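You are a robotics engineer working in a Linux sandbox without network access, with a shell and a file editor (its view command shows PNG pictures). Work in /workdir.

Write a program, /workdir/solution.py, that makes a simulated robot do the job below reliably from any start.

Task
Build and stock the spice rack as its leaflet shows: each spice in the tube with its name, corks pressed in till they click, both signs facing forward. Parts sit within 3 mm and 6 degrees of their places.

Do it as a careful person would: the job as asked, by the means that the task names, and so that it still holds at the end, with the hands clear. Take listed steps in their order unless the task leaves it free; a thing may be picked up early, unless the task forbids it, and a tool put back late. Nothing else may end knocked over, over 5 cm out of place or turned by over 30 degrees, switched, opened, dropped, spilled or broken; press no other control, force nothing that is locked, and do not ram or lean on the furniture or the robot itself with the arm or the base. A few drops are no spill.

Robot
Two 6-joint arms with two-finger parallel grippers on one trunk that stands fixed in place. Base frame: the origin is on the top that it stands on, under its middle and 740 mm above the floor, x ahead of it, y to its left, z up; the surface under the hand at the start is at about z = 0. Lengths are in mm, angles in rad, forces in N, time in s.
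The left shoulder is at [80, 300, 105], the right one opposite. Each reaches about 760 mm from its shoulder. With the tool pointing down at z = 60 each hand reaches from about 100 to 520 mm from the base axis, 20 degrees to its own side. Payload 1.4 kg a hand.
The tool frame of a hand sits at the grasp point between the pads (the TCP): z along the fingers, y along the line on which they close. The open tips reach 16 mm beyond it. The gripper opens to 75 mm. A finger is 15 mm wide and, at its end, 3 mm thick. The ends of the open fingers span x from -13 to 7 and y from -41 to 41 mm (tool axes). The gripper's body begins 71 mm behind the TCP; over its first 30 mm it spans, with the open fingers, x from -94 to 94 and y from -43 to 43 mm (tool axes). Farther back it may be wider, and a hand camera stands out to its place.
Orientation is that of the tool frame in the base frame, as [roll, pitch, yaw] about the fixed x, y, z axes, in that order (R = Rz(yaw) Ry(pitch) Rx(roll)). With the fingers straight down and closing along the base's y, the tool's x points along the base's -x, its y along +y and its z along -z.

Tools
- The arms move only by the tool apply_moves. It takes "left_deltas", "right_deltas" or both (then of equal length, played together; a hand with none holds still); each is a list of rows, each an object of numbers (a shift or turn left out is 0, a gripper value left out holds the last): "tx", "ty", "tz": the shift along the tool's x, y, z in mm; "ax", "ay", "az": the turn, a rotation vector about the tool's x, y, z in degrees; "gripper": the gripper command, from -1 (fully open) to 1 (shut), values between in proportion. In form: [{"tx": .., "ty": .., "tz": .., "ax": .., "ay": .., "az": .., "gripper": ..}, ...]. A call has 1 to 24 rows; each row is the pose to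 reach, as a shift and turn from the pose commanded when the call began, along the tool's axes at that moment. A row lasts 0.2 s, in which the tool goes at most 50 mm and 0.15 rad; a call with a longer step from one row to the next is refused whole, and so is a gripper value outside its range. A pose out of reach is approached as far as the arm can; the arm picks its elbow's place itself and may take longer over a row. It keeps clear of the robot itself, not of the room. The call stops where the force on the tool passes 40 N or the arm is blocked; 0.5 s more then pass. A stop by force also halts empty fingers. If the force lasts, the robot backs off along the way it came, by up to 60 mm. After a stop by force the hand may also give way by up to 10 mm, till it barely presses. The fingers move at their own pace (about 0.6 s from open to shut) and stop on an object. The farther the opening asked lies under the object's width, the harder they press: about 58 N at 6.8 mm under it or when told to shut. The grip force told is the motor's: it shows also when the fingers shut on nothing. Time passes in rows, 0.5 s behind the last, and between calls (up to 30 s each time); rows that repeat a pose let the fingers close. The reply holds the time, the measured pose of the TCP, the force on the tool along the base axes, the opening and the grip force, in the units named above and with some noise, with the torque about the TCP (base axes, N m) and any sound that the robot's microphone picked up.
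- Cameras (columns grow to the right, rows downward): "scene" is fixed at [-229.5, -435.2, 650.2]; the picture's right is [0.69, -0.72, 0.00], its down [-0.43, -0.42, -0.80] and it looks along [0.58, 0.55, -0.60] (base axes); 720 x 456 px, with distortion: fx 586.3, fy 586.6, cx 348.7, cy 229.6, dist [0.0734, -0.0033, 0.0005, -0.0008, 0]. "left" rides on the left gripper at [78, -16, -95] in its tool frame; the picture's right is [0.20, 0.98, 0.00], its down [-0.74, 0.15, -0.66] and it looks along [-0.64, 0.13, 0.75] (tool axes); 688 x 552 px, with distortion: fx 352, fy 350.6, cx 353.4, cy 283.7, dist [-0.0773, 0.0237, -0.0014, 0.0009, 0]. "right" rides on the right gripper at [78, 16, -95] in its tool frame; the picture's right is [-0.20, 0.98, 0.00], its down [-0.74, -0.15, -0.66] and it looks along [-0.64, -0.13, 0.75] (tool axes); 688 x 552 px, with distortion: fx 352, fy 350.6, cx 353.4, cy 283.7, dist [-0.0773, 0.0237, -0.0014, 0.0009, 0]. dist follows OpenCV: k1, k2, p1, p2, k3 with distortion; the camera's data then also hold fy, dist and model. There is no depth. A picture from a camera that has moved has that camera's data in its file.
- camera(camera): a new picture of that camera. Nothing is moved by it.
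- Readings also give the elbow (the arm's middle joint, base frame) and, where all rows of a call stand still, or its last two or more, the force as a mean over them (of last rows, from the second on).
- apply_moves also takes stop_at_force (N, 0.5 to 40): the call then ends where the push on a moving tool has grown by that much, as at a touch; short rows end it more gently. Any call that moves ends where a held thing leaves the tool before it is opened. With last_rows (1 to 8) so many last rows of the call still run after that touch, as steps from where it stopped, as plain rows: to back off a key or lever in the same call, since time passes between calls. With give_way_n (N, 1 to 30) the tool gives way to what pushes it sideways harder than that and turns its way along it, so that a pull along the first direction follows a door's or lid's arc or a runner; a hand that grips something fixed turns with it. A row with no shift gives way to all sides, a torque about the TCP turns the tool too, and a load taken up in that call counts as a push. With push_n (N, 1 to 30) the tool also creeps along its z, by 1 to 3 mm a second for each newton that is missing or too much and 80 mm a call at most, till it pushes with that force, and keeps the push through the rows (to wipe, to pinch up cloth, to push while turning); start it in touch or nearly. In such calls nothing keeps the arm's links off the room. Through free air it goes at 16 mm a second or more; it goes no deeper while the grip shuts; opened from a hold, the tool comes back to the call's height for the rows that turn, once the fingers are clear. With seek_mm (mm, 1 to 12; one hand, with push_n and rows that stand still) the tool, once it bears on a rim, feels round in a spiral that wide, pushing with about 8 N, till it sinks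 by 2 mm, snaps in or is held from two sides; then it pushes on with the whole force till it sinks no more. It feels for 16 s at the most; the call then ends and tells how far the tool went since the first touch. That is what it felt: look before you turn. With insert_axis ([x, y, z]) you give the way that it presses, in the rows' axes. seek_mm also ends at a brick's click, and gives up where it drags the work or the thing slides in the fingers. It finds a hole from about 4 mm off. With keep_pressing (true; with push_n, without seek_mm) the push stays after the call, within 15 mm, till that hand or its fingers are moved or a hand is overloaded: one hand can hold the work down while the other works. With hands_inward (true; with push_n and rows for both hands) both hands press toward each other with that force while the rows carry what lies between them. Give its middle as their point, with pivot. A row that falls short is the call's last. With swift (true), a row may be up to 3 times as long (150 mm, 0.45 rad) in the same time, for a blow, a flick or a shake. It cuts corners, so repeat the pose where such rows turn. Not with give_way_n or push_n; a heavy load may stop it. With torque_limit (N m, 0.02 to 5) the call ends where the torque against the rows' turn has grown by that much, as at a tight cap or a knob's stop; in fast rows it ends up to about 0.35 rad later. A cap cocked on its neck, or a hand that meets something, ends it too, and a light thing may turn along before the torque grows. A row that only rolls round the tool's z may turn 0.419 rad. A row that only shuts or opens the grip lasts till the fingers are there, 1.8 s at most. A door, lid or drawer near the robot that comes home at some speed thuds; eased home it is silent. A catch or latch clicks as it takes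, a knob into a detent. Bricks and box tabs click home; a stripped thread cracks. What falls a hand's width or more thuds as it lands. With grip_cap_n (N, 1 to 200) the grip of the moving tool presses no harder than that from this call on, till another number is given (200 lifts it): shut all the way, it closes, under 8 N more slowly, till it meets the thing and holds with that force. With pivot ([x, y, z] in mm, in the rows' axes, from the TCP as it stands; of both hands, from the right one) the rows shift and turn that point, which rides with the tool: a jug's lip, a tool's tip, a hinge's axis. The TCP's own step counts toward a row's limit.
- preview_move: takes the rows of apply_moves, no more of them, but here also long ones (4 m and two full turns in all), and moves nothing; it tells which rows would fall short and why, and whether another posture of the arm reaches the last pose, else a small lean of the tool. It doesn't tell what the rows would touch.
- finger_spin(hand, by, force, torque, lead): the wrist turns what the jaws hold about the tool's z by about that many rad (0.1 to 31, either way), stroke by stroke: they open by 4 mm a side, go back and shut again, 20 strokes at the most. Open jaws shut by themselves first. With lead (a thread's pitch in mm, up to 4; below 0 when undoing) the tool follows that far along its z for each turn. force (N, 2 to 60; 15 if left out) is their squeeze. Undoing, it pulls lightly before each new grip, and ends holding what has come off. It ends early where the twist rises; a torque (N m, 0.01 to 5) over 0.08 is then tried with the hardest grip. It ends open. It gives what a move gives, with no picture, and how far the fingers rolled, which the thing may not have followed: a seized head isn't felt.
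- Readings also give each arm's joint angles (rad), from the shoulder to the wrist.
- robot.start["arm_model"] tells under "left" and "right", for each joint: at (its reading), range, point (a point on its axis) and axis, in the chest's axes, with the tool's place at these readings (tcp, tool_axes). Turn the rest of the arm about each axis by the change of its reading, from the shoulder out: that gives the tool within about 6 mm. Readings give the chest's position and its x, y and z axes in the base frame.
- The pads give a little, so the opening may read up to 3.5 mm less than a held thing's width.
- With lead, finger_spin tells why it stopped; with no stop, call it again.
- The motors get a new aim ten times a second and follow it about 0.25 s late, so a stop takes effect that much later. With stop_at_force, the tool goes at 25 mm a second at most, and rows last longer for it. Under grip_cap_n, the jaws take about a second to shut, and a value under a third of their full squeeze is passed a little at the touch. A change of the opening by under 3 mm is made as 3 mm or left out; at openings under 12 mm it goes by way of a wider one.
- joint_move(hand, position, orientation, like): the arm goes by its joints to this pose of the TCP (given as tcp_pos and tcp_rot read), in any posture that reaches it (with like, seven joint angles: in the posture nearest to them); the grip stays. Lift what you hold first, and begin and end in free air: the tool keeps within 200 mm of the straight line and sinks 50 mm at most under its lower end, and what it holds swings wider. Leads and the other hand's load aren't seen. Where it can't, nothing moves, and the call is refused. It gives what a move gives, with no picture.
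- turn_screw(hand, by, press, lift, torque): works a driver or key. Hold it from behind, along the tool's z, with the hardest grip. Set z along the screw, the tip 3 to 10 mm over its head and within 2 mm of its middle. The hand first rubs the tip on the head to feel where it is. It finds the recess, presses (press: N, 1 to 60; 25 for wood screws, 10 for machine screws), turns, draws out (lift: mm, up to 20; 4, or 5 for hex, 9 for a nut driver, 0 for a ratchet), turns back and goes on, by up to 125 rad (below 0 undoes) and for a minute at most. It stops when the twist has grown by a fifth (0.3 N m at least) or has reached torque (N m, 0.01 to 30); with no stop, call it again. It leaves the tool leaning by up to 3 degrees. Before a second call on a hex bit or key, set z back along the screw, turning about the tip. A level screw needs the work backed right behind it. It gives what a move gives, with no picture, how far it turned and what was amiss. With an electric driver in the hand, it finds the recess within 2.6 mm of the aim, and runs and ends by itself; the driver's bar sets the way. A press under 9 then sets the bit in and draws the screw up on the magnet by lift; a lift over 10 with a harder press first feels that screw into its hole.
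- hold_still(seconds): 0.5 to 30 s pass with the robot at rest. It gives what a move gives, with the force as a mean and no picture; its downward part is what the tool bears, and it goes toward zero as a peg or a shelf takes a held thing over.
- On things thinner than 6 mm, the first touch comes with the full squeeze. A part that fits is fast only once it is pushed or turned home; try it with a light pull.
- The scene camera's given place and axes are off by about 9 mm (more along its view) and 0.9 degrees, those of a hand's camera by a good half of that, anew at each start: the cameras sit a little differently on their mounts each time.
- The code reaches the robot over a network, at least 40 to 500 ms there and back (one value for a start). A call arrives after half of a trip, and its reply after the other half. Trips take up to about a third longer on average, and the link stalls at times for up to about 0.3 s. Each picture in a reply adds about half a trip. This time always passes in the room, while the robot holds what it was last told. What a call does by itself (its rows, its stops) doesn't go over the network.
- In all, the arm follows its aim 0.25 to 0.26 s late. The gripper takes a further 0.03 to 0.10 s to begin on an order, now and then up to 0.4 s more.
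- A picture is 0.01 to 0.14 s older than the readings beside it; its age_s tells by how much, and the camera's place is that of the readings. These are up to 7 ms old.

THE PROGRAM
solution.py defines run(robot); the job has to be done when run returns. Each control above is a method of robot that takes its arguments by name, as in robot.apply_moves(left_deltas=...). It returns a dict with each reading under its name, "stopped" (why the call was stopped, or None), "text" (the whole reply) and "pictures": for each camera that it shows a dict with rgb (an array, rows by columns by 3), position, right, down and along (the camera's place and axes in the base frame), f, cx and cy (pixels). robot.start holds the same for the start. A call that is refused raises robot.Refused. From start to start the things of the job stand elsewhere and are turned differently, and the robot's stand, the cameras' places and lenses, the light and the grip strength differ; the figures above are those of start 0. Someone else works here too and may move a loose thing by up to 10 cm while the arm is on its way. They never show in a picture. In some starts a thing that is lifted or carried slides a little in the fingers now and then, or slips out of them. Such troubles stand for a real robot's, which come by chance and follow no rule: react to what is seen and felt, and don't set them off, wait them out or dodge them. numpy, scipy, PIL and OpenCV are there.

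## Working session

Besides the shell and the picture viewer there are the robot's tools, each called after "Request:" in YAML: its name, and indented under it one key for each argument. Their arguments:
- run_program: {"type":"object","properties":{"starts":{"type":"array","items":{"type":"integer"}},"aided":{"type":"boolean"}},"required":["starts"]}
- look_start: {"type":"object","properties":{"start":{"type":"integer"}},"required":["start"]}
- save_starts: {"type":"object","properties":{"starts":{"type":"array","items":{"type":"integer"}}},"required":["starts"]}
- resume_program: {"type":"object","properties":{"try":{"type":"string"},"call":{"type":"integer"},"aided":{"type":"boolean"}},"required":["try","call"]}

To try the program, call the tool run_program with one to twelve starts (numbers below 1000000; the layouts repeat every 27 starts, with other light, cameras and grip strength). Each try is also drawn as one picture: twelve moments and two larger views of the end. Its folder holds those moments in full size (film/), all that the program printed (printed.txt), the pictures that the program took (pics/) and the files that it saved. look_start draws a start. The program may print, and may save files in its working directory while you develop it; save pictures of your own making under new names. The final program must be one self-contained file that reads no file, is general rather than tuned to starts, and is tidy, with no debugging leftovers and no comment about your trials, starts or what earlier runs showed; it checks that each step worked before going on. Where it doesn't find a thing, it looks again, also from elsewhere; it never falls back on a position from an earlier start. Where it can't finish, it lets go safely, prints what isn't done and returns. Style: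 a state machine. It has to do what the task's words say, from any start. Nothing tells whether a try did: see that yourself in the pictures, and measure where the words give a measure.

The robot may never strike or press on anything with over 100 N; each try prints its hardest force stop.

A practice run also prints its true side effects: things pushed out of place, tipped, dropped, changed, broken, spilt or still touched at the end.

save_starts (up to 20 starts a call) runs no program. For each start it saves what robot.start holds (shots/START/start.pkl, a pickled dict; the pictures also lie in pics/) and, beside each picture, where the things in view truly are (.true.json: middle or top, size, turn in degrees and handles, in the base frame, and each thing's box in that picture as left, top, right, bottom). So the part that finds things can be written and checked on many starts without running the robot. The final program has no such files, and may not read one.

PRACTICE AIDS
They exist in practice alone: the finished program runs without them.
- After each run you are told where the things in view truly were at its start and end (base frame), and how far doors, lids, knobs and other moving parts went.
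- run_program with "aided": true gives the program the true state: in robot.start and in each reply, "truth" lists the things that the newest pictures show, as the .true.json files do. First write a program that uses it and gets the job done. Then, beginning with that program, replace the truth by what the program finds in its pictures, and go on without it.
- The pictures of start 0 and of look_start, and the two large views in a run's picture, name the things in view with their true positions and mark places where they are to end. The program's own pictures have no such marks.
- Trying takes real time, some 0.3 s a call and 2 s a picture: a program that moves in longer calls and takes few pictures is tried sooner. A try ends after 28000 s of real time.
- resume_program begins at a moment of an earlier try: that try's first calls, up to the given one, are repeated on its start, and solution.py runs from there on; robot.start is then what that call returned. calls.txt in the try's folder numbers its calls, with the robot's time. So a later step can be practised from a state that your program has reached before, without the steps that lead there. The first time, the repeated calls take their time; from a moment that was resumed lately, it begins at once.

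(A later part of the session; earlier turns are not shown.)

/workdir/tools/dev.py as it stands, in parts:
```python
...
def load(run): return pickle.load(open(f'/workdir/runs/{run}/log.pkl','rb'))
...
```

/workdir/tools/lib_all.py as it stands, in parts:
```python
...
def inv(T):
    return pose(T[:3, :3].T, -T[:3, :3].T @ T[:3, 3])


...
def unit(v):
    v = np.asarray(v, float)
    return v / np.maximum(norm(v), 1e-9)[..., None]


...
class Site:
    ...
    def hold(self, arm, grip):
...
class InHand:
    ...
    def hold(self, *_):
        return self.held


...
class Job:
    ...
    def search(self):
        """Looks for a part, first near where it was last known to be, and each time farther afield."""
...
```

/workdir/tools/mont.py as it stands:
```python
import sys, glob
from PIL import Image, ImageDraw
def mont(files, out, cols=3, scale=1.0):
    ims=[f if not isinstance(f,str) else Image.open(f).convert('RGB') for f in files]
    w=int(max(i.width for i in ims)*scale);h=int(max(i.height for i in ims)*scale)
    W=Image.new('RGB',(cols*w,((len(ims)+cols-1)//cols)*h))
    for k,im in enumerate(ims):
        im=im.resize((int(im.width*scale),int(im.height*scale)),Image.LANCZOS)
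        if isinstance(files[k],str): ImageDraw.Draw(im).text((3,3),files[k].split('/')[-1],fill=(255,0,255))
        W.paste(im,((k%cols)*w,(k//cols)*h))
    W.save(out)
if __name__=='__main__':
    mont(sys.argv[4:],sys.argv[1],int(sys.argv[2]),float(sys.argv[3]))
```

Request:
run_program:
  starts: [216,219,228,208,103,100,112,147,153,94]
  aided: true

```text
start 216: the program ran to its end; ended at 2256 s after 603 calls; force stops 0; side effects: none; picture: runs/039_start216/film.png
truly, at the start (base frame, mm): rack base middle [405.0, 62.0, 11.0], turned -81.0 degrees; top rail middle [188.0, 114.0, 6.0], turned 159.0 degrees; rack upright middle [339.0, -115.0, 42.0], turned -82.0 degrees; rack upright middle [346.0, -171.0, 42.0], turned -82.0 degrees; red-labelled tube middle [369.0, 361.0, 53.0], turned 61.0 degrees; long cinnamon bark middle [436.0, 243.0, 45.0], turned -89.0 degrees; blue-labelled tube middle [435.0, 303.0, 58.0], turned -89.0 degrees; vanilla pod bundle middle [346.0, 242.0, 47.0], turned -89.0 degrees; green-labelled tube middle [124.0, 221.0, 53.0], turned -127.0 degrees; lemongrass stalk middle [256.0, 241.0, 47.0], turned -89.0 degrees; header sign middle [416.0, -133.0, 90.0], turned -82.0 degrees; price sign middle [276.0, -152.0, 23.0], turned -82.0 degrees; cork stopper middle [218.0, -3.0, 13.0], turned -83.0 degrees; cork stopper middle [133.0, -118.0, 13.0], turned -126.0 degrees; cork stopper middle [144.0, -56.0, 13.0], turned -90.0 degrees; iron bridge middle [410.0, -315.0, 27.0], turned -90.0 degrees
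truly, at the end (base frame, mm): rack base middle [405.0, 62.0, 11.0], turned -81.0 degrees; top rail middle [405.0, 62.0, 76.0], turned 99.0 degrees; rack upright middle [391.0, 151.0, 46.0], turned -81.0 degrees; rack upright middle [419.0, -27.0, 46.0], turned -81.0 degrees; red-labelled tube middle [397.0, 114.0, 63.0], turned 25.0 degrees; long cinnamon bark middle [398.0, 114.0, 54.0], turned -96.0 degrees; blue-labelled tube middle [405.0, 62.0, 63.0], turned -125.0 degrees; vanilla pod bundle middle [405.0, 63.0, 56.0], turned -111.0 degrees; green-labelled tube middle [414.0, 10.0, 63.0], turned 171.0 degrees; lemongrass stalk middle [415.0, 11.0, 56.0], turned -140.0 degrees; header sign middle [416.0, -133.0, 90.0], turned -82.0 degrees; price sign middle [276.0, -152.0, 23.0], turned -82.0 degrees; cork stopper middle [218.0, -3.0, 13.0], turned -83.0 degrees; cork stopper middle [133.0, -118.0, 13.0], turned -126.0 degrees; cork stopper middle [144.0, -56.0, 13.0], turned -90.0 degrees; card stand middle [347.0, -142.0, 20.0], turned -82.0 degrees
cork of the blue tube: not found
cork of the blue tube: not found
cork of the blue tube: found
cork of the green tube: found
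left upright: in place
right upright: in place
top rail: in place
red tube: in place
blue tube: in place
green tube: in place
cinnamon: in place
vanilla: in place
lemongrass: in place
ABORT spices done

start 219: the program ran to its end; ended at 1957 s after 546 calls; force stops 0; side effects: none; picture: runs/039_start219/film.png
truly, at the start (base frame, mm): rack base middle [383.0, 358.0, 11.0], turned -99.0 degrees; top rail middle [227.0, 361.0, 6.0], turned -90.0 degrees; rack upright middle [377.0, 193.0, 42.0], turned -90.0 degrees; rack upright middle [377.0, 137.0, 42.0], turned -90.0 degrees; red-labelled tube middle [307.0, 669.0, 53.0], turned -18.0 degrees; long cinnamon bark middle [427.0, 549.0, 45.0], turned -90.0 degrees; blue-labelled tube middle [122.0, 507.0, 53.0], turned -133.0 degrees; vanilla pod bundle middle [337.0, 549.0, 47.0], turned -90.0 degrees; green-labelled tube middle [178.0, 535.0, 53.0], turned -1.0 degrees; lemongrass stalk middle [247.0, 549.0, 47.0], turned -90.0 degrees; header sign middle [451.0, 165.0, 90.0], turned -90.0 degrees; price sign middle [310.0, 165.0, 23.0], turned -90.0 degrees; cork stopper middle [236.0, 202.0, 13.0], turned 108.0 degrees; steel crank middle [367.0, -381.0, 9.0], turned -90.0 degrees; walnut mill box middle [402.0, -210.0, 67.0], turned -90.0 degrees; card stand middle [382.0, 165.0, 20.0], turned -90.0 degrees
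truly, at the end (base frame, mm): rack base middle [383.0, 358.0, 11.0], turned -99.0 degrees; top rail middle [382.0, 358.0, 76.0], turned -99.0 degrees; rack upright middle [368.0, 270.0, 46.0], turned -99.0 degrees; rack upright middle [396.0, 447.0, 46.0], turned -99.0 degrees; red-labelled tube middle [390.0, 409.0, 63.0], turned -57.0 degrees; long cinnamon bark middle [389.0, 408.0, 54.0], turned -99.0 degrees; blue-labelled tube middle [383.0, 359.0, 63.0], turned -171.0 degrees; vanilla pod bundle middle [381.0, 359.0, 56.0], turned -129.0 degrees; green-labelled tube middle [375.0, 307.0, 63.0], turned -55.0 degrees; lemongrass stalk middle [376.0, 307.0, 56.0], turned -143.0 degrees; header sign middle [450.0, 165.0, 90.0], turned -90.0 degrees; price sign middle [310.0, 165.0, 23.0], turned -90.0 degrees; cork stopper middle [236.0, 202.0, 13.0], turned 108.0 degrees; cork stopper middle [218.0, 83.0, 13.0], turned -20.0 degrees; card stand middle [382.0, 165.0, 20.0], turned -90.0 degrees; rack leaflet middle [608.0, 435.0, 133.0], turned -88.0 degrees
cork of the green tube: found
left upright: in place
right upright: in place
top rail: in place
red tube: in place
blue tube: in place
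green tube: in place
cinnamon: in place
vanilla: in place
lemongrass: in place
ABORT spices done

start 228: the program ran to its end; ended at 2097 s after 576 calls; force stops 0; side effects: none; picture: runs/039_start228/film.png
truly, at the start (base frame, mm): rack base middle [384.0, 72.0, 11.0], turned -92.0 degrees; top rail middle [251.0, 81.0, 6.0], turned -86.0 degrees; rack upright middle [332.0, -103.0, 42.0], turned -101.0 degrees; rack upright middle [321.0, -157.0, 42.0], turned -101.0 degrees; red-labelled tube middle [275.0, 364.0, 53.0], turned 173.0 degrees; long cinnamon bark middle [417.0, 238.0, 45.0], turned -92.0 degrees; blue-labelled tube middle [119.0, 164.0, 53.0], turned 117.0 degrees; vanilla pod bundle middle [327.0, 241.0, 47.0], turned -92.0 degrees; green-labelled tube middle [181.0, 145.0, 53.0], turned -138.0 degrees; lemongrass stalk middle [237.0, 244.0, 47.0], turned -92.0 degrees; header sign middle [399.0, -145.0, 90.0], turned -101.0 degrees; price sign middle [261.0, -117.0, 23.0], turned -101.0 degrees; cork stopper middle [178.0, -89.0, 13.0], turned -26.0 degrees; cork stopper middle [153.0, 39.0, 13.0], turned -115.0 degrees; cork stopper middle [169.0, -178.0, 13.0], turned -7.0 degrees; iron bridge middle [410.0, -315.0, 27.0], turned -90.0 degrees
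truly, at the end (base frame, mm): rack base middle [384.0, 72.0, 11.0], turned -92.0 degrees; top rail middle [383.0, 72.0, 76.0], turned -91.0 degrees; rack upright middle [386.0, 162.0, 46.0], turned -91.0 degrees; rack upright middle [381.0, -17.0, 46.0], turned -91.0 degrees; red-labelled tube middle [385.0, 124.0, 63.0], turned 111.0 degrees; long cinnamon bark middle [384.0, 123.0, 54.0], turned -122.0 degrees; blue-labelled tube middle [383.0, 73.0, 63.0], turned 116.0 degrees; vanilla pod bundle middle [385.0, 72.0, 56.0], turned -106.0 degrees; green-labelled tube middle [382.0, 20.0, 63.0], turned -170.0 degrees; lemongrass stalk middle [381.0, 20.0, 56.0], turned -151.0 degrees; header sign middle [398.0, -143.0, 90.0], turned -101.0 degrees; price sign middle [261.0, -116.0, 23.0], turned -101.0 degrees; cork stopper middle [178.0, -89.0, 13.0], turned -26.0 degrees; cork stopper middle [153.0, 39.0, 13.0], turned -115.0 degrees; cork stopper middle [169.0, -178.0, 13.0], turned -7.0 degrees; card stand middle [331.0, -130.0, 20.0], turned -101.0 degrees
cork of the blue tube: found
cork of the green tube: not found
cork of the green tube: found
left upright: in place
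right upright: in place
top rail: in place
red tube: in place
blue tube: in place
green tube: in place
cinnamon: in place
vanilla: in place
lemongrass: in place
ABORT spices done

start 208: the program ran to its end; ended at 2079 s after 574 calls; force stops 0; side effects: none; picture: runs/039_start208/film.png
truly, at the start (base frame, mm): rack base middle [387.0, 83.0, 11.0], turned 82.0 degrees; top rail middle [256.0, 76.0, 6.0], turned -87.0 degrees; rack upright middle [326.0, -95.0, 42.0], turned -96.0 degrees; rack upright middle [320.0, -151.0, 42.0], turned -96.0 degrees; red-labelled tube middle [351.0, 353.0, 53.0], turned -7.0 degrees; long cinnamon bark middle [427.0, 249.0, 45.0], turned -90.0 degrees; blue-labelled tube middle [118.0, 130.0, 53.0], turned 66.0 degrees; vanilla pod bundle middle [337.0, 249.0, 47.0], turned -90.0 degrees; green-labelled tube middle [179.0, 68.0, 53.0], turned 142.0 degrees; lemongrass stalk middle [247.0, 249.0, 47.0], turned -90.0 degrees; header sign middle [396.0, -131.0, 90.0], turned -96.0 degrees; price sign middle [256.0, -116.0, 23.0], turned -96.0 degrees; cork stopper middle [119.0, 56.0, 13.0], turned -20.0 degrees; cork stopper middle [152.0, -69.0, 13.0], turned -133.0 degrees; cork stopper middle [20.0, -95.0, 13.0], turned -89.0 degrees; iron bridge middle [410.0, -315.0, 27.0], turned -90.0 degrees
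truly, at the end (base frame, mm): rack base middle [341.0, 98.0, 11.0], turned -88.0 degrees; top rail middle [341.0, 97.0, 76.0], turned -88.0 degrees; rack upright middle [338.0, 188.0, 46.0], turned -88.0 degrees; rack upright middle [345.0, 8.0, 46.0], turned -88.0 degrees; red-labelled tube middle [339.0, 150.0, 63.0], turned -49.0 degrees; long cinnamon bark middle [340.0, 152.0, 54.0], turned -102.0 degrees; blue-labelled tube middle [341.0, 97.0, 63.0], turned 69.0 degrees; vanilla pod bundle middle [342.0, 98.0, 56.0], turned -118.0 degrees; green-labelled tube middle [344.0, 45.0, 63.0], turned 158.0 degrees; lemongrass stalk middle [344.0, 45.0, 56.0], turned -147.0 degrees; header sign middle [396.0, -131.0, 90.0], turned -96.0 degrees; price sign middle [256.0, -117.0, 23.0], turned -96.0 degrees; cork stopper middle [119.0, 56.0, 13.0], turned -20.0 degrees; cork stopper middle [152.0, -69.0, 13.0], turned -133.0 degrees; cork stopper middle [20.0, -95.0, 13.0], turned -89.0 degrees; card stand middle [328.0, -124.0, 20.0], turned -96.0 degrees
left upright: in place
right upright: in place
top rail: in place
red tube: in place
blue tube: in place
green tube: in place
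cinnamon: in place
vanilla: in place
lemongrass: in place
ABORT spices done

start 103: the program ran to its end; ended at 1850 s after 522 calls; force stops 0; side effects: none; picture: runs/039_start103/film.png
truly, at the start (base frame, mm): rack base middle [400.0, 137.0, 11.0], turned -86.0 degrees; top rail middle [289.0, 112.0, 6.0], turned -91.0 degrees; rack upright middle [357.0, -76.0, 42.0], turned -92.0 degrees; rack upright middle [355.0, -132.0, 42.0], turned -92.0 degrees; red-labelled tube middle [204.0, 414.0, 53.0], turned 149.0 degrees; long cinnamon bark middle [435.0, 290.0, 45.0], turned -89.0 degrees; blue-labelled tube middle [363.0, 410.0, 53.0], turned -93.0 degrees; vanilla pod bundle middle [345.0, 289.0, 47.0], turned -89.0 degrees; green-labelled tube middle [150.0, 213.0, 53.0], turned -156.0 degrees; lemongrass stalk middle [255.0, 288.0, 47.0], turned -89.0 degrees; header sign middle [430.0, -107.0, 90.0], turned -92.0 degrees; price sign middle [289.0, -102.0, 23.0], turned -92.0 degrees; cork stopper middle [218.0, 148.0, 13.0], turned 60.0 degrees; cork stopper middle [137.0, -198.0, 13.0], turned -159.0 degrees; cork stopper middle [203.0, -146.0, 13.0], turned -134.0 degrees; iron bridge middle [410.0, -265.0, 27.0], turned -90.0 degrees
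truly, at the end (base frame, mm): rack base middle [400.0, 137.0, 11.0], turned -86.0 degrees; top rail middle [399.0, 136.0, 76.0], turned -86.0 degrees; rack upright middle [394.0, 226.0, 46.0], turned -86.0 degrees; rack upright middle [405.0, 47.0, 46.0], turned -86.0 degrees; red-labelled tube middle [396.0, 188.0, 63.0], turned 48.0 degrees; long cinnamon bark middle [394.0, 189.0, 54.0], turned -101.0 degrees; blue-labelled tube middle [400.0, 136.0, 63.0], turned -134.0 degrees; vanilla pod bundle middle [399.0, 137.0, 56.0], turned -116.0 degrees; green-labelled tube middle [404.0, 85.0, 63.0], turned 162.0 degrees; lemongrass stalk middle [404.0, 85.0, 56.0], turned -146.0 degrees; header sign middle [430.0, -107.0, 90.0], turned -92.0 degrees; price sign middle [289.0, -102.0, 23.0], turned -92.0 degrees; cork stopper middle [218.0, 148.0, 13.0], turned 60.0 degrees; cork stopper middle [137.0, -198.0, 13.0], turned -159.0 degrees; rack leaflet middle [616.0, 167.0, 133.0], turned -95.0 degrees; card stand middle [361.0, -104.0, 20.0], turned -92.0 degrees
left upright: in place
right upright: in place
top rail: in place
red tube: in place
blue tube: in place
green tube: in place
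cinnamon: in place
vanilla: in place
lemongrass: in place
ABORT spices done

start 100: the program ran to its end; ended at 2122 s after 583 calls; force stops 0; side effects: none; picture: runs/039_start100/film.png
truly, at the start (base frame, mm): rack base middle [387.0, 83.0, 11.0], turned 82.0 degrees; top rail middle [256.0, 76.0, 6.0], turned -87.0 degrees; rack upright middle [326.0, -95.0, 42.0], turned -96.0 degrees; rack upright middle [320.0, -151.0, 42.0], turned -96.0 degrees; red-labelled tube middle [351.0, 353.0, 53.0], turned -7.0 degrees; long cinnamon bark middle [427.0, 249.0, 45.0], turned -90.0 degrees; blue-labelled tube middle [118.0, 130.0, 53.0], turned 66.0 degrees; vanilla pod bundle middle [337.0, 249.0, 47.0], turned -90.0 degrees; green-labelled tube middle [179.0, 68.0, 53.0], turned 142.0 degrees; lemongrass stalk middle [247.0, 249.0, 47.0], turned -90.0 degrees; header sign middle [396.0, -131.0, 90.0], turned -96.0 degrees; price sign middle [256.0, -116.0, 23.0], turned -96.0 degrees; cork stopper middle [119.0, 56.0, 13.0], turned -20.0 degrees; cork stopper middle [152.0, -69.0, 13.0], turned -133.0 degrees; cork stopper middle [20.0, -95.0, 13.0], turned -89.0 degrees; iron bridge middle [410.0, -315.0, 27.0], turned -90.0 degrees
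truly, at the end (base frame, mm): rack base middle [353.0, 96.0, 11.0], turned -87.0 degrees; top rail middle [353.0, 96.0, 76.0], turned -87.0 degrees; rack upright middle [348.0, 186.0, 46.0], turned -87.0 degrees; rack upright middle [357.0, 7.0, 46.0], turned -87.0 degrees; red-labelled tube middle [350.0, 148.0, 63.0], turned -47.0 degrees; long cinnamon bark middle [351.0, 149.0, 54.0], turned -102.0 degrees; blue-labelled tube middle [353.0, 96.0, 63.0], turned 66.0 degrees; vanilla pod bundle middle [353.0, 96.0, 56.0], turned -117.0 degrees; green-labelled tube middle [354.0, 45.0, 63.0], turned 159.0 degrees; lemongrass stalk middle [356.0, 43.0, 56.0], turned -147.0 degrees; header sign middle [396.0, -130.0, 90.0], turned -96.0 degrees; price sign middle [256.0, -116.0, 23.0], turned -96.0 degrees; cork stopper middle [119.0, 56.0, 13.0], turned -20.0 degrees; cork stopper middle [152.0, -69.0, 13.0], turned -133.0 degrees; cork stopper middle [20.0, -95.0, 13.0], turned -89.0 degrees; card stand middle [328.0, -123.0, 20.0], turned -96.0 degrees
left upright: in place
right upright: in place
top rail: in place
red tube: in place
blue tube: in place
green tube: in place
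cinnamon: in place
vanilla: in place
lemongrass: in place
ABORT spices done

start 112: the program ran to its end; ended at 2220 s after 550 calls; force stops 0; side effects: none; picture: runs/039_start112/film.png
truly, at the start (base frame, mm): rack base middle [417.0, 84.0, 11.0], turned -84.0 degrees; top rail middle [190.0, 159.0, 6.0], turned 0.0 degrees; rack upright middle [377.0, -107.0, 42.0], turned -90.0 degrees; rack upright middle [377.0, -163.0, 42.0], turned -90.0 degrees; red-labelled tube middle [164.0, 298.0, 53.0], turned 64.0 degrees; long cinnamon bark middle [428.0, 266.0, 45.0], turned -95.0 degrees; blue-labelled tube middle [433.0, 325.0, 58.0], turned -95.0 degrees; vanilla pod bundle middle [338.0, 273.0, 47.0], turned -95.0 degrees; green-labelled tube middle [239.0, 15.0, 53.0], turned 129.0 degrees; lemongrass stalk middle [248.0, 281.0, 47.0], turned -95.0 degrees; header sign middle [451.0, -135.0, 90.0], turned -90.0 degrees; price sign middle [310.0, -135.0, 23.0], turned -90.0 degrees; cork stopper middle [121.0, -72.0, 13.0], turned 176.0 degrees; cork stopper middle [139.0, 0.0, 13.0], turned 156.0 degrees; cork stopper middle [313.0, 28.0, 13.0], turned -71.0 degrees; iron bridge middle [410.0, -315.0, 27.0], turned -90.0 degrees
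truly, at the end (base frame, mm): rack base middle [417.0, 84.0, 11.0], turned -84.0 degrees; top rail middle [417.0, 84.0, 76.0], turned -84.0 degrees; rack upright middle [408.0, 173.0, 46.0], turned -85.0 degrees; rack upright middle [425.0, -6.0, 46.0], turned -84.0 degrees; red-labelled tube middle [412.0, 135.0, 63.0], turned -8.0 degrees; long cinnamon bark middle [411.0, 135.0, 54.0], turned -114.0 degrees; blue-labelled tube middle [417.0, 83.0, 63.0], turned -129.0 degrees; vanilla pod bundle middle [417.0, 81.0, 56.0], turned -114.0 degrees; green-labelled tube middle [422.0, 32.0, 63.0], turned 151.0 degrees; lemongrass stalk middle [422.0, 31.0, 56.0], turned -174.0 degrees; header sign middle [451.0, -135.0, 90.0], turned -90.0 degrees; price sign middle [310.0, -135.0, 23.0], turned -90.0 degrees; cork stopper middle [121.0, -72.0, 13.0], turned 176.0 degrees; cork stopper middle [139.0, 0.0, 13.0], turned 156.0 degrees; cork stopper middle [313.0, 28.0, 13.0], turned -71.0 degrees; rack leaflet middle [623.0, 86.0, 133.0], turned -88.0 degrees
left upright: in place
right upright: in place
top rail: in place
red tube: in place
blue tube: in place
green tube: in place
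cinnamon: in place
vanilla: in place
lemongrass: in place
ABORT spices done

start 147: the program ran to its end; ended at 2083 s after 536 calls; force stops 0; side effects: none; picture: runs/039_start147/film.png
truly, at the start (base frame, mm): rack base middle [384.0, 72.0, 11.0], turned -92.0 degrees; top rail middle [251.0, 81.0, 6.0], turned -86.0 degrees; rack upright middle [332.0, -103.0, 42.0], turned -101.0 degrees; rack upright middle [321.0, -157.0, 42.0], turned -101.0 degrees; red-labelled tube middle [275.0, 364.0, 53.0], turned 173.0 degrees; long cinnamon bark middle [417.0, 238.0, 45.0], turned -92.0 degrees; blue-labelled tube middle [119.0, 164.0, 53.0], turned 117.0 degrees; vanilla pod bundle middle [327.0, 241.0, 47.0], turned -92.0 degrees; green-labelled tube middle [181.0, 145.0, 53.0], turned -138.0 degrees; lemongrass stalk middle [237.0, 244.0, 47.0], turned -92.0 degrees; header sign middle [399.0, -145.0, 90.0], turned -101.0 degrees; price sign middle [261.0, -117.0, 23.0], turned -101.0 degrees; cork stopper middle [178.0, -89.0, 13.0], turned -26.0 degrees; cork stopper middle [153.0, 39.0, 13.0], turned -115.0 degrees; cork stopper middle [169.0, -178.0, 13.0], turned -7.0 degrees; iron bridge middle [410.0, -315.0, 27.0], turned -90.0 degrees
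truly, at the end (base frame, mm): rack base middle [384.0, 72.0, 11.0], turned -92.0 degrees; top rail middle [384.0, 73.0, 76.0], turned -91.0 degrees; rack upright middle [386.0, 163.0, 46.0], turned -92.0 degrees; rack upright middle [381.0, -18.0, 46.0], turned -91.0 degrees; red-labelled tube middle [385.0, 125.0, 63.0], turned 108.0 degrees; long cinnamon bark middle [388.0, 125.0, 54.0], turned -119.0 degrees; blue-labelled tube middle [384.0, 73.0, 63.0], turned 115.0 degrees; vanilla pod bundle middle [384.0, 73.0, 56.0], turned -106.0 degrees; green-labelled tube middle [382.0, 21.0, 63.0], turned -170.0 degrees; lemongrass stalk middle [382.0, 21.0, 56.0], turned -151.0 degrees; header sign middle [399.0, -145.0, 90.0], turned -101.0 degrees; price sign middle [261.0, -117.0, 23.0], turned -101.0 degrees; cork stopper middle [153.0, 39.0, 13.0], turned -115.0 degrees; cork stopper middle [169.0, -178.0, 13.0], turned -7.0 degrees; card stand middle [331.0, -131.0, 20.0], turned -101.0 degrees; catch drawer middle [265.0, -375.0, 20.0], turned -90.0 degrees
left upright: in place
right upright: in place
top rail: in place
red tube: in place
blue tube: in place
green tube: in place
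cinnamon: in place
vanilla: in place
lemongrass: in place
ABORT spices done

start 153: the program ran to its end; ended at 1962 s after 520 calls; force stops 0; side effects: none; picture: runs/039_start153/film.png
truly, at the start (base frame, mm): rack base middle [393.0, 361.0, 11.0], turned -93.0 degrees; top rail middle [284.0, 376.0, 6.0], turned -88.0 degrees; rack upright middle [371.0, 187.0, 42.0], turned -95.0 degrees; rack upright middle [366.0, 131.0, 42.0], turned -95.0 degrees; red-labelled tube middle [147.0, 425.0, 53.0], turned -5.0 degrees; long cinnamon bark middle [427.0, 549.0, 45.0], turned -90.0 degrees; blue-labelled tube middle [203.0, 438.0, 53.0], turned 170.0 degrees; vanilla pod bundle middle [337.0, 549.0, 47.0], turned -90.0 degrees; green-labelled tube middle [83.0, 597.0, 53.0], turned -119.0 degrees; lemongrass stalk middle [247.0, 549.0, 47.0], turned -90.0 degrees; header sign middle [442.0, 153.0, 90.0], turned -95.0 degrees; price sign middle [302.0, 165.0, 23.0], turned -95.0 degrees; cork stopper middle [217.0, 103.0, 13.0], turned -101.0 degrees; cork stopper middle [164.0, 555.0, 13.0], turned -160.0 degrees; cork stopper middle [206.0, 280.0, 13.0], turned 160.0 degrees; steel crank middle [367.0, -381.0, 9.0], turned -90.0 degrees
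truly, at the end (base frame, mm): rack base middle [393.0, 361.0, 11.0], turned -92.0 degrees; top rail middle [392.0, 361.0, 76.0], turned 87.0 degrees; rack upright middle [396.0, 452.0, 46.0], turned -93.0 degrees; rack upright middle [388.0, 272.0, 46.0], turned -92.0 degrees; red-labelled tube middle [395.0, 413.0, 63.0], turned 7.0 degrees; long cinnamon bark middle [396.0, 413.0, 54.0], turned -105.0 degrees; blue-labelled tube middle [393.0, 362.0, 63.0], turned 108.0 degrees; vanilla pod bundle middle [392.0, 361.0, 56.0], turned -122.0 degrees; green-labelled tube middle [390.0, 309.0, 63.0], turned 149.0 degrees; lemongrass stalk middle [391.0, 307.0, 56.0], turned -137.0 degrees; header sign middle [442.0, 153.0, 90.0], turned -95.0 degrees; price sign middle [302.0, 165.0, 23.0], turned -95.0 degrees; cork stopper middle [217.0, 103.0, 13.0], turned -101.0 degrees; cork stopper middle [164.0, 555.0, 13.0], turned -160.0 degrees; cork stopper middle [206.0, 280.0, 13.0], turned 160.0 degrees; card stand middle [374.0, 159.0, 20.0], turned -95.0 degrees
left upright: in place
right upright: in place
top rail: in place
red tube: in place
blue tube: in place
green tube: in place
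cinnamon: in place
vanilla: in place
lemongrass: in place
ABORT spices done

start 94: the program ran to its end; ended at 1937 s after 528 calls; force stops 0; side effects: none; picture: runs/039_start94/film.png
truly, at the start (base frame, mm): rack base middle [353.0, 95.0, 11.0], turned -93.0 degrees; top rail middle [254.0, 84.0, 6.0], turned -93.0 degrees; rack upright middle [338.0, -113.0, 42.0], turned -86.0 degrees; rack upright middle [342.0, -169.0, 42.0], turned -86.0 degrees; red-labelled tube middle [144.0, 130.0, 53.0], turned 102.0 degrees; long cinnamon bark middle [430.0, 265.0, 45.0], turned -92.0 degrees; blue-labelled tube middle [439.0, 84.0, 53.0], turned -100.0 degrees; vanilla pod bundle middle [340.0, 268.0, 47.0], turned -92.0 degrees; green-labelled tube middle [149.0, 216.0, 53.0], turned -38.0 degrees; lemongrass stalk middle [250.0, 272.0, 47.0], turned -92.0 degrees; header sign middle [413.0, -136.0, 90.0], turned -86.0 degrees; price sign middle [273.0, -146.0, 23.0], turned -86.0 degrees; cork stopper middle [149.0, -151.0, 13.0], turned 142.0 degrees; cork stopper middle [168.0, -53.0, 13.0], turned 17.0 degrees; cork stopper middle [175.0, 39.0, 13.0], turned 43.0 degrees; iron bridge middle [410.0, -315.0, 27.0], turned -90.0 degrees
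truly, at the end (base frame, mm): rack base middle [353.0, 95.0, 11.0], turned -93.0 degrees; top rail middle [353.0, 96.0, 76.0], turned -92.0 degrees; rack upright middle [357.0, 185.0, 46.0], turned -93.0 degrees; rack upright middle [348.0, 6.0, 46.0], turned -93.0 degrees; red-labelled tube middle [355.0, 146.0, 63.0], turned 100.0 degrees; long cinnamon bark middle [353.0, 146.0, 54.0], turned -123.0 degrees; blue-labelled tube middle [352.0, 95.0, 63.0], turned -118.0 degrees; vanilla pod bundle middle [352.0, 96.0, 56.0], turned -107.0 degrees; green-labelled tube middle [350.0, 44.0, 63.0], turned -91.0 degrees; lemongrass stalk middle [350.0, 44.0, 56.0], turned -167.0 degrees; header sign middle [413.0, -136.0, 90.0], turned -86.0 degrees; price sign middle [273.0, -146.0, 23.0], turned -86.0 degrees; cork stopper middle [149.0, -151.0, 13.0], turned 142.0 degrees; cork stopper middle [168.0, -53.0, 13.0], turned 17.0 degrees; cork stopper middle [175.0, 39.0, 13.0], turned 43.0 degrees; card stand middle [345.0, -141.0, 20.0], turned -86.0 degrees
left upright: in place
right upright: in place
top rail: in place
red tube: in place
blue tube: in place
green tube: in place
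cinnamon: in place
vanilla: in place
lemongrass: in place
ABORT spices done
```

```bash
cd /workdir && cat > /tmp/t3.py <<'E'
from dev import *
g=np.arange(-2,2.01,0.04);GX,GY=np.meshgrid(g,g)
def zero(o,grip):
    # true tilt vector = model tilt vector + e ; find e
    bad=np.zeros_like(GX)
    for T,q,t in o['rows']:
        if t is None: continue
        z=np.degrees((T@inv(grip))[:2,2]);d=np.hypot(GX+z[0],GY+z[1]);bad+=np.maximum(np.abs(d-t['tilt'])-0.5,0)**2
    w=np.exp(-(bad-bad.min())/(2*0.07**2));return np.array([(w*GX).sum(),(w*GY).sum()])/w.sum(),bad.min()
R={}
for run in sorted(glob.glob('/workdir/runs/039_*')):
    O=pickle.load(open(run+'/tilt.pkl','rb'));s=run.split('start')[1]
    for o in O:
        if o['tag']=='drop':
            s+=' d%s'%(np.array(o['b']['centre'][:2])-o['a']['centre'][:2]).astype(int);continue
        T=o['rows'][0][0];a=unit(-T[:3,0]*[1,1,0])[:2];B=np.array([a,[-a[1],a[0]]])
        e0,b=zero(o,o['grips'][0]);e1,_=zero(o,o['grips'][-1])
        now=np.degrees((T@inv(o['grips'][-1]))[:2,2])+e1
        rack=np.degrees(o['base'][:2,2]);pk=np.degrees(o['T'][:2,2])
        R.setdefault((o['name'],o['tag']),[]).append(np.r_[B@e0,B@e1,B@now,B@rack,B@pk,b])
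        if o['tag']=='place': s+=' | %s %s'%(o['name'][0],(B@now).round(1))
    print(s)
print('as-taken err | fitted err | true tilt now | rack | hold.T')
for k,v in R.items(): print(k);print(np.mean(v,0));print(np.std(v,0))
pickle.dump(R,open('/tmp/R.pkl','wb'))
E
tools/py /tmp/t3.py
```

```text
100 | c [-0.2 -0.3] d[0 1] | v [-0.  -1.1] d[0 0] | l [ 0.1 -0.8] d[ 1 -1]
103 | c [ 0.4 -0.4] d[0 0] | v [ 0.2 -0.6] d[0 0] | l [-0.  -0.4] d[0 0]
112 | c [-0.2 -0.2] d[ 0 -1] | v [ 0.  -0.4] d[ 0 -2] | l [ 0.2 -0.3] d[0 0]
147 | c [-0.3 -0.1] d[ 2 -1] | v [ 0.2 -0.4] d[0 0] | l [ 0.4 -0.2] d[0 0]
153 | c [-0.1  0.4] d[ 0 -1] | v [-0.2  0.4] d[0 0] | l [-0.3  0.3] d[ 0 -1]
208 | c [ 0.  -0.6] d[0 0] | v [ 0.5 -1.3] d[0 0] | l [ 0.9 -0.6] d[0 0]
216 | c [-0.4 -0.4] d[0 0] | v [ 0.6 -0.9] d[0 0] | l [ 0.2 -0.6] d[0 0]
219 | c [0.1 0.6] d[0 0] | v [-0.5  0.4] d[-1  0] | l [-1.1  0.4] d[1 0]
228 | c [ 0.6 -0.3] d[ 0 -1] | v [ 1.  -0.7] d[0 0] | l [ 0.8 -0.4] d[ 0 -1]
94 | c [ 0.5 -0. ] d[0 0] | v [ 0.1 -0.3] d[0 1] | l [ 0.4 -0.1] d[0 0]
as-taken err | fitted err | true tilt now | rack | hold.T
('cinnamon', 'pick')
[-0.   -0.05 -0.01 -0.03 -0.03 -0.05  0.18 -0.08  0.02 -0.06  0.  ]
[0.07 0.39 0.17 0.44 0.17 0.22 0.18 0.17 0.05 0.29 0.  ]
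('cinnamon', 'place')
[ 0.07 -0.27 -0.06 -0.19  0.04 -0.13  0.    0.04  0.    0.04  0.  ]
[0.21 0.39 0.32 0.36 0.33 0.36 0.19 0.16 0.19 0.16 0.  ]
('vanilla', 'pick')
[-0.04  0.01 -0.   -0.02  0.09  0.12  0.01  0.02  0.04  0.1   0.  ]
[0.13 0.52 0.2  0.59 0.12 0.23 0.15 0.16 0.12 0.5  0.  ]
('vanilla', 'place')
[ 0.04 -0.36  0.13 -0.52  0.19 -0.48  0.03  0.06  0.03  0.06  0.  ]
[0.33 0.41 0.43 0.54 0.4  0.53 0.15 0.17 0.15 0.17 0.  ]
('lemongrass', 'pick')
[-0.04  0.27 -0.02  0.33  0.08 -0.05  0.05  0.01  0.07 -0.34  0.  ]
[0.1  0.39 0.19 0.44 0.16 0.27 0.14 0.11 0.07 0.28 0.  ]
('lemongrass', 'place')
[ 0.09 -0.47  0.16 -0.31  0.17 -0.28  0.07  0.09  0.07  0.09  0.  ]
[0.51 0.4  0.52 0.38 0.53 0.36 0.14 0.17 0.14 0.17 0.  ]
```

```bash
cd /workdir && cat > /tmp/t4.py <<'E'
exec(open('/tmp/t3.py').read().split('R={}')[0])
import re
def vec(l): return np.array(re.search(r'\[(.*?)\]',l)[1].split(),float)
D=[]
for run in sorted(glob.glob('/workdir/runs/039_*')):
    O=pickle.load(open(run+'/tilt.pkl','rb'))
    for o in O:
        if o['tag']=='drop': continue
        T,q,_=o['rows'][0];e0,b=zero(o,o['grips'][0])
        print(run.split('start')[1],o['name'][0],o['tag'][:2],np.degrees(q).round(),'e world',e0,'rack/spot',np.degrees(o['T'][:2,2]),'pos',T[:3,3].round())
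E
tools/py /tmp/t4.py; sed -n 95,220p lib/10_geometry.py
```

```text
100 c pi [-8.  9. 99. 48.  2.  5.] e world [-0.13 -0.3 ] rack/spot [0.09 0.23] pos [425. 251. 105.]
100 c pl [-28.   0. 102.  55.  -2.  -3.] e world [-0.1  -0.57] rack/spot [0.18 0.03] pos [350. 150. 138.]
100 v pi [-10. -10. 118.  49.   1.   2.] e world [-0.2  -0.31] rack/spot [0.25 0.31] pos [334. 251. 105.]
100 v pl [-35.   7.  95.  55.   1.   4.] e world [-0.37 -0.64] rack/spot [0.24 0.06] pos [352.  99. 137.]
100 l pi [-20. -28. 130.  59. -13. -35.] e world [-0.05 -0.03] rack/spot [ 0.12 -0.15] pos [245. 249. 105.]
100 l pl [-42.  14.  86.  56.  -1.  -2.] e world [-0.3  -0.83] rack/spot [0.13 0.07] pos [356.  46. 136.]
103 c pi [-2. 11. 98. 49. -1. -2.] e world [ 0.07 -0.09] rack/spot [ 0.   -0.11] pos [433. 292. 101.]
103 c pl [-19.   7.  95.  56.  -4.  -7.] e world [ 0.  -0.4] rack/spot [-0.05 -0.06] pos [393. 190. 135.]
103 v pi [ -2.  -7. 117.  49.  -1.  -2.] e world [-0.08 -0.1 ] rack/spot [-0.11  0.39] pos [345. 291. 103.]
103 v pl [-26.  12.  89.  57.  -1.   0.] e world [-0.24 -0.51] rack/spot [ 0.11 -0.02] pos [399. 138. 136.]
103 l pi [ -8. -27. 129.  59. -14. -36.] e world [-0.33  0.26] rack/spot [ 0.35 -0.4 ] pos [254. 289. 107.]
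103 l pl [-33.  19.  80.  59.  -3.  -6.] e world [-0.3  -0.52] rack/spot [0.11 0.02] pos [404.  86. 135.]
112 c pi [-6. 10. 99. 49. -1.  1.] e world [-0.03 -0.13] rack/spot [0.01 0.05] pos [426. 267. 103.]
112 c pl [-26.  14.  86.  57.  -1.   1.] e world [-0.01 -0.38] rack/spot [-0.05  0.05] pos [411. 139. 136.]
112 v pi [ -6.  -9. 118.  49.  -1.   1.] e world [-0.01 -0.11] rack/spot [0.02 0.54] pos [336. 274. 103.]
112 v pl [-32.  22.  76.  60.  -4.  -5.] e world [ 0.06 -0.36] rack/spot [0.04 0.07] pos [417.  86. 136.]
112 l pi [-17. -29. 131.  61. -24. -51.] e world [-0.23  0.16] rack/spot [ 0.19 -0.12] pos [248. 282. 105.]
112 l pl [-37.  23.  75.  52.   0.   4.] e world [-0.02 -0.35] rack/spot [ 0.18 -0.02] pos [422.  34. 137.]
147 c pi [-11.  10.  99.  50.  -3.  -6.] e world [-0.02 -0.27] rack/spot [ 0.04 -0.07] pos [414. 238. 102.]
147 c pl [-28.  11.  90.  57.   2.   5.] e world [ 0.01 -0.43] rack/spot [-0.07  0.31] pos [384. 127. 137.]
147 v pi [-12.  -9. 118.  51.   2.   7.] e world [-0.28 -0.2 ] rack/spot [0.3  0.24] pos [325. 242. 106.]
147 v pl [-35.  17.  82.  59.  -1.  -1.] e world [-0.27 -0.38] rack/spot [-0.02  0.17] pos [383.  75. 135.]
147 l pi [-21. -28. 130.  60. -11. -30.] e world [ 0.05 -0.01] rack/spot [ 0.09 -0.1 ] pos [236. 244. 105.]
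147 l pl [-41.  25.  72.  63.   3.   8.] e world [-0.18 -0.64] rack/spot [0.12 0.19] pos [382.  21. 136.]
153 c pi [34. 27. 76. 54.  1.  3.] e world [-0.45  0.51] rack/spot [ 0.36 -0.35] pos [425. 551. 104.]
153 c pl [19.  7. 95. 56.  2.  4.] e world [-0.49  0.25] rack/spot [ 0.47 -0.01] pos [395. 415. 138.]
153 v pi [42. 11. 97. 49. -2. -4.] e world [-1.    0.69] rack/spot [ 0.76 -0.48] pos [335. 551. 106.]
153 v pl [10.  3. 99. 55. -1. -4.] e world [-0.74  0.25] rack/spot [0.4  0.04] pos [392. 364. 137.]
153 l pi [ 54.  -2. 111.  49.   2.   7.] e world [-1.    0.67] rack/spot [ 0.88 -0.56] pos [245. 551. 108.]
153 l pl [  2.   2. 101.  55.   1.   2.] e world [-0.84  0.01] rack/spot [0.43 0.08] pos [391. 310. 136.]
208 c pi [-8. 10. 99. 48.  1.  5.] e world [-0.2  -0.45] rack/spot [0.07 0.34] pos [425. 251. 101.]
208 c pl [-29.  -2. 104.  55.  -2.  -3.] e world [-0.17 -0.64] rack/spot [0.01 0.01] pos [339. 153. 136.]
208 v pi [-11. -10. 118.  49.   1.   3.] e world [-0.02 -0.38] rack/spot [0.04 0.32] pos [335. 251. 107.]
208 v pl [-37.   5.  96.  56.   0.   4.] e world [-0.29 -0.89] rack/spot [0.03 0.18] pos [342.  99. 136.]
208 l pi [-19. -28. 129.  59. -13. -34.] e world [ 0.06 -0.1 ] rack/spot [ 0.07 -0.13] pos [245. 250. 107.]
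208 l pl [-43.  13.  87.  57.  -1.  -2.] e world [-0.22 -0.89] rack/spot [0.13 0.09] pos [345.  47. 137.]
216 c pi [-8. 15. 94. 51.  3.  7.] e world [ 0.02 -0.32] rack/spot [0.05 0.05] pos [436. 245. 100.]
216 c pl [-29.  15.  86.  59.  -3.  -7.] e world [-0.12 -0.38] rack/spot [0.1  0.06] pos [397. 117. 135.]
216 v pi [-11.  -5. 115.  50.   2.   4.] e world [ 0.06 -0.25] rack/spot [0.03 0.41] pos [343. 244. 103.]
216 v pl [-34.  24.  73.  63.   1.   2.] e world [-0.09 -0.7 ] rack/spot [0.06 0.1 ] pos [405.  65. 136.]
216 l pi [-23. -28. 131.  55. -17. -34.] e world [-0.04  0.02] rack/spot [ 0.05 -0.19] pos [257. 243. 106.]
216 l pl [-39.  26.  72.  54.  -1.  -3.] e world [-0.07 -0.94] rack/spot [0.03 0.14] pos [418.  12. 136.]
219 c pi [34. 32. 68. 62.  5.  2.] e world [-0.35  0.62] rack/spot [ 0.36 -0.55] pos [424. 547. 103.]
219 c pl [19. 10. 92. 61.  3. -4.] e world [-0.4   0.48] rack/spot [ 0.01 -0.27] pos [387. 406. 136.]
219 v pi [41. 15. 92. 56.  2. -5.] e world [-0.63  0.54] rack/spot [ 0.63 -0.59] pos [332. 545. 107.]
219 v pl [12.  5. 97. 60.  6.  3.] e world [-0.52  0.31] rack/spot [ 0.04 -0.32] pos [379. 358. 135.]
219 l pi [ 51.   2. 108.  54.   0. -10.] e world [-0.67  0.35] rack/spot [ 0.53 -0.24] pos [244. 545. 106.]
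219 l pl [  3.   2. 100.  60.   2.  -5.] e world [-1.    0.37] rack/spot [ 0.12 -0.35] pos [373. 306. 137.]
228 c pi [-10.  10.  99.  51.  -3.  -6.] e world [ 0.07 -0.05] rack/spot [-0.07  0.03] pos [414. 237. 105.]
228 c pl [-28.  11.  89.  59.   1.   5.] e world [-0.03 -0.42] rack/spot [-0.19  0.1 ] pos [383. 125. 138.]
228 v pi [-13. -10. 117.  52.   2.   6.] e world [ 0.18 -0.08] rack/spot [-0.01  0.1 ] pos [324. 241. 110.]
228 v pl [-35.  18.  81.  61.  -2.  -2.] e world [ 0.13 -0.41] rack/spot [-0.18  0.07] pos [384.  73. 136.]
228 l pi [-22. -28. 130.  61. -12. -31.] e world [0.1  0.11] rack/spot [-0.03 -0.09] pos [235. 242. 107.]
228 l pl [-41.  25.  72.  63.   2.   7.] e world [-0.02 -0.58] rack/spot [-0.06  0.03] pos [382.  22. 135.]
94 c pi [-7. 10. 99. 47. -4. -4.] e world [ 0.03 -0.22] rack/spot [0.02 0.04] pos [428. 267. 102.]
94 c pl [-29.   1. 100.  55.  -1.   3.] e world [-0.04 -0.71] rack/spot [0.14 0.3 ] pos [353. 149. 138.]
94 v pi [ -7. -10. 118.  49.   2.  10.] e world [-0.2 -0.4] rack/spot [0.18 0.29] pos [339. 272. 105.]
94 v pl [-37.   7.  94.  55.  -4.  -5.] e world [-0.19 -0.58] rack/spot [0.21 0.25] pos [352.  97. 138.]
94 l pi [-14. -27. 129.  60. -16. -40.] e world [-0.09  0.14] rack/spot [ 0.26 -0.33] pos [250. 273. 106.]
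94 l pl [-43.  15.  85.  57.  -0.   4.] e world [-0.26 -0.92] rack/spot [0.26 0.19] pos [350.  44. 137.]

def norm(v):
    return np.linalg.norm(v, axis=-1)


def unit(v):
    v = np.asarray(v, float)
    return v / np.maximum(norm(v), 1e-9)[..., None]


def angle_between(u, v):
    return math.acos(np.clip(unit(u) @ unit(v), -1, 1))


def cross_matrix(v):
    return np.cross(np.eye(3), v[..., None, :])


def grid(*axes):
    return np.stack(np.meshgrid(*axes, indexing="ij"), -1).reshape(-1, len(axes)).astype(float)


# ---------------------------------------------------------------------------------------------
# Kinematics
# ---------------------------------------------------------------------------------------------

SIDE = {"left": 1.0, "right": -1.0}
JOINT_LOW = np.array([-2.58, -1.535, 0.035, -1.535, -1.535, -2.059])
JOINT_HIGH = np.array([2.58, 2.059, 3.054, 1.535, 1.535, 2.059])
JOINT_AXIS = (2, 1, 1, 1, 0, 2)
UPPER_ARM = 264.0
FOREARM = np.array([-60.0, 0.0, 245.0])
WRIST = 74.0
TOOL = np.array([44.0, 0.0, 166.3])
LINK_MASSES = ((1, 1.47, (0, 0, 132)), (2, 0.98, (-55, 0, 121)), (3, 0.47, (0, 0, 55)),
               (4, 0.40, (20, 0, 5)), (5, 0.75, (5, 0, 85)))
FLEX = np.array([0, 0.035, 0.06, 0.2, 0.7, 0]) * DEG
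STIFFNESS = np.array([80, 80, 80, 10, 10, 10]) * 1000.0


def shoulder(hand):
    return np.array([60.0, 300.0 * SIDE[hand], 105.0])


def links(hand, q):
    """The frames of the six links, and last that of the tool."""
    steps = (pose(rot_z(q[0]), shoulder(hand)), pose(rot_y(q[1]), 20 * X), pose(rot_y(q[2]), UPPER_ARM * Z),
             pose(rot_y(q[3]), FOREARM), pose(rot_x(q[4]), WRIST * Z), pose(rot_z(q[5])), pose(None, TOOL))
    return list(itertools.accumulate(steps, np.matmul))


def inverse(hand, T):
    """The elbow-up joint angles for a tool pose, or None if it is too far off."""
    w = T[:3, 3] - T[:3, :3] @ TOOL - shoulder(hand)
    swing = math.atan2(w[1], w[0])
    M = rot_z(-swing) @ T[:3, :3]
    pitch = math.atan2(M[0, 2], M[2, 2]) % (2 * math.pi)
    out = math.hypot(w[0], w[1]) - 20 - WRIST * math.sin(pitch)
    up = w[2] - WRIST * math.cos(pitch)
    fore = math.hypot(FOREARM[0], FOREARM[2])
    c = (out * out + up * up - UPPER_ARM ** 2 - fore ** 2) / (2 * UPPER_ARM * fore)
    if abs(c) > 1:
        return None
    bend = math.acos(c)
    lift = math.atan2(out, up) - math.atan2(fore * math.sin(bend), UPPER_ARM + fore * c)
    elbow = bend + math.atan2(-FOREARM[0], FOREARM[2])
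    return np.array([swing, lift, elbow, pitch - lift - elbow, -math.asin(max(-1.0, min(1.0, M[1, 2]))),
                     math.atan2(M[1, 0], M[1, 1])])


def joint_room(q):
    return float(min((q - JOINT_LOW).min(), (JOINT_HIGH - q).min()))


def jacobian(hand, q, point):
    """How a point that rides on the tool moves with each joint, in mm a rad."""
    frames = links(hand, q)
    p = apply(frames[-1], point)
    return np.array([np.cross(frame[:3, axis], p - frame[:3, 3]) for frame, axis in zip(frames, JOINT_AXIS)]).T


def sag(hand, q):
    """How far each joint bends under the weight of the arm."""
    frames = links(hand, q)
    torque = np.zeros(6)
    for link, mass, centre in LINK_MASSES:
        p = apply(frames[link], centre)
        for j in range(link + 1):
            lever, axis = p - frames[j][:3, 3], frames[j][:3, JOINT_AXIS[j]]
            torque[j] += 9.81e-3 * mass * (lever[0] * axis[1] - lever[1] * axis[0])
    return FLEX * torque


def polar_pose(hand, swing, out, height, tilt, roll=0, side=0):
    """A tool pose around an arm's own axis; the angles are in degrees."""
    R = rot_z(swing * DEG) @ rot_y(math.pi - tilt * DEG) @ rot_x(side * DEG) @ rot_z(roll * DEG)
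    return pose(R, shoulder(hand) * [1, 1, 0] + rot_z(swing * DEG) @ [out, 0, height])


class Calibration:
    """What turns an arm's readings into the true poses of its tool and its camera."""

    def __init__(self, hand, told_mount):
        self.hand = hand
        self.told_mount = told_mount
        self.mount = told_mount
        self.offsets = np.zeros(6)
        self.shift = np.zeros(3)

    def set_errors(self, offsets, miss_at_home):
        """The readings are nearly right about the tool's place in the middle of the arm's range."""
        home = polar_pose(self.hand, 0, 340, 120, 0)
        self.offsets, self.shift = offsets, np.zeros(3)
        self.shift = home[:3, 3] + miss_at_home - self.tool(inverse(self.hand, home))[:3, 3]

    def tool(self, q):
        return shifted(links(self.hand, q + self.offsets + sag(self.hand, q))[-1], self.shift)

    def camera(self, q):
        return self.tool(q) @ self.mount

    def angles(self, T):
        """The joint readings at which the tool truly has this pose, or None."""
        q = inverse(self.hand, shifted(T, -self.shift))
        return None if q is None else q - self.offsets - sag(self.hand, q - self.offsets)
```

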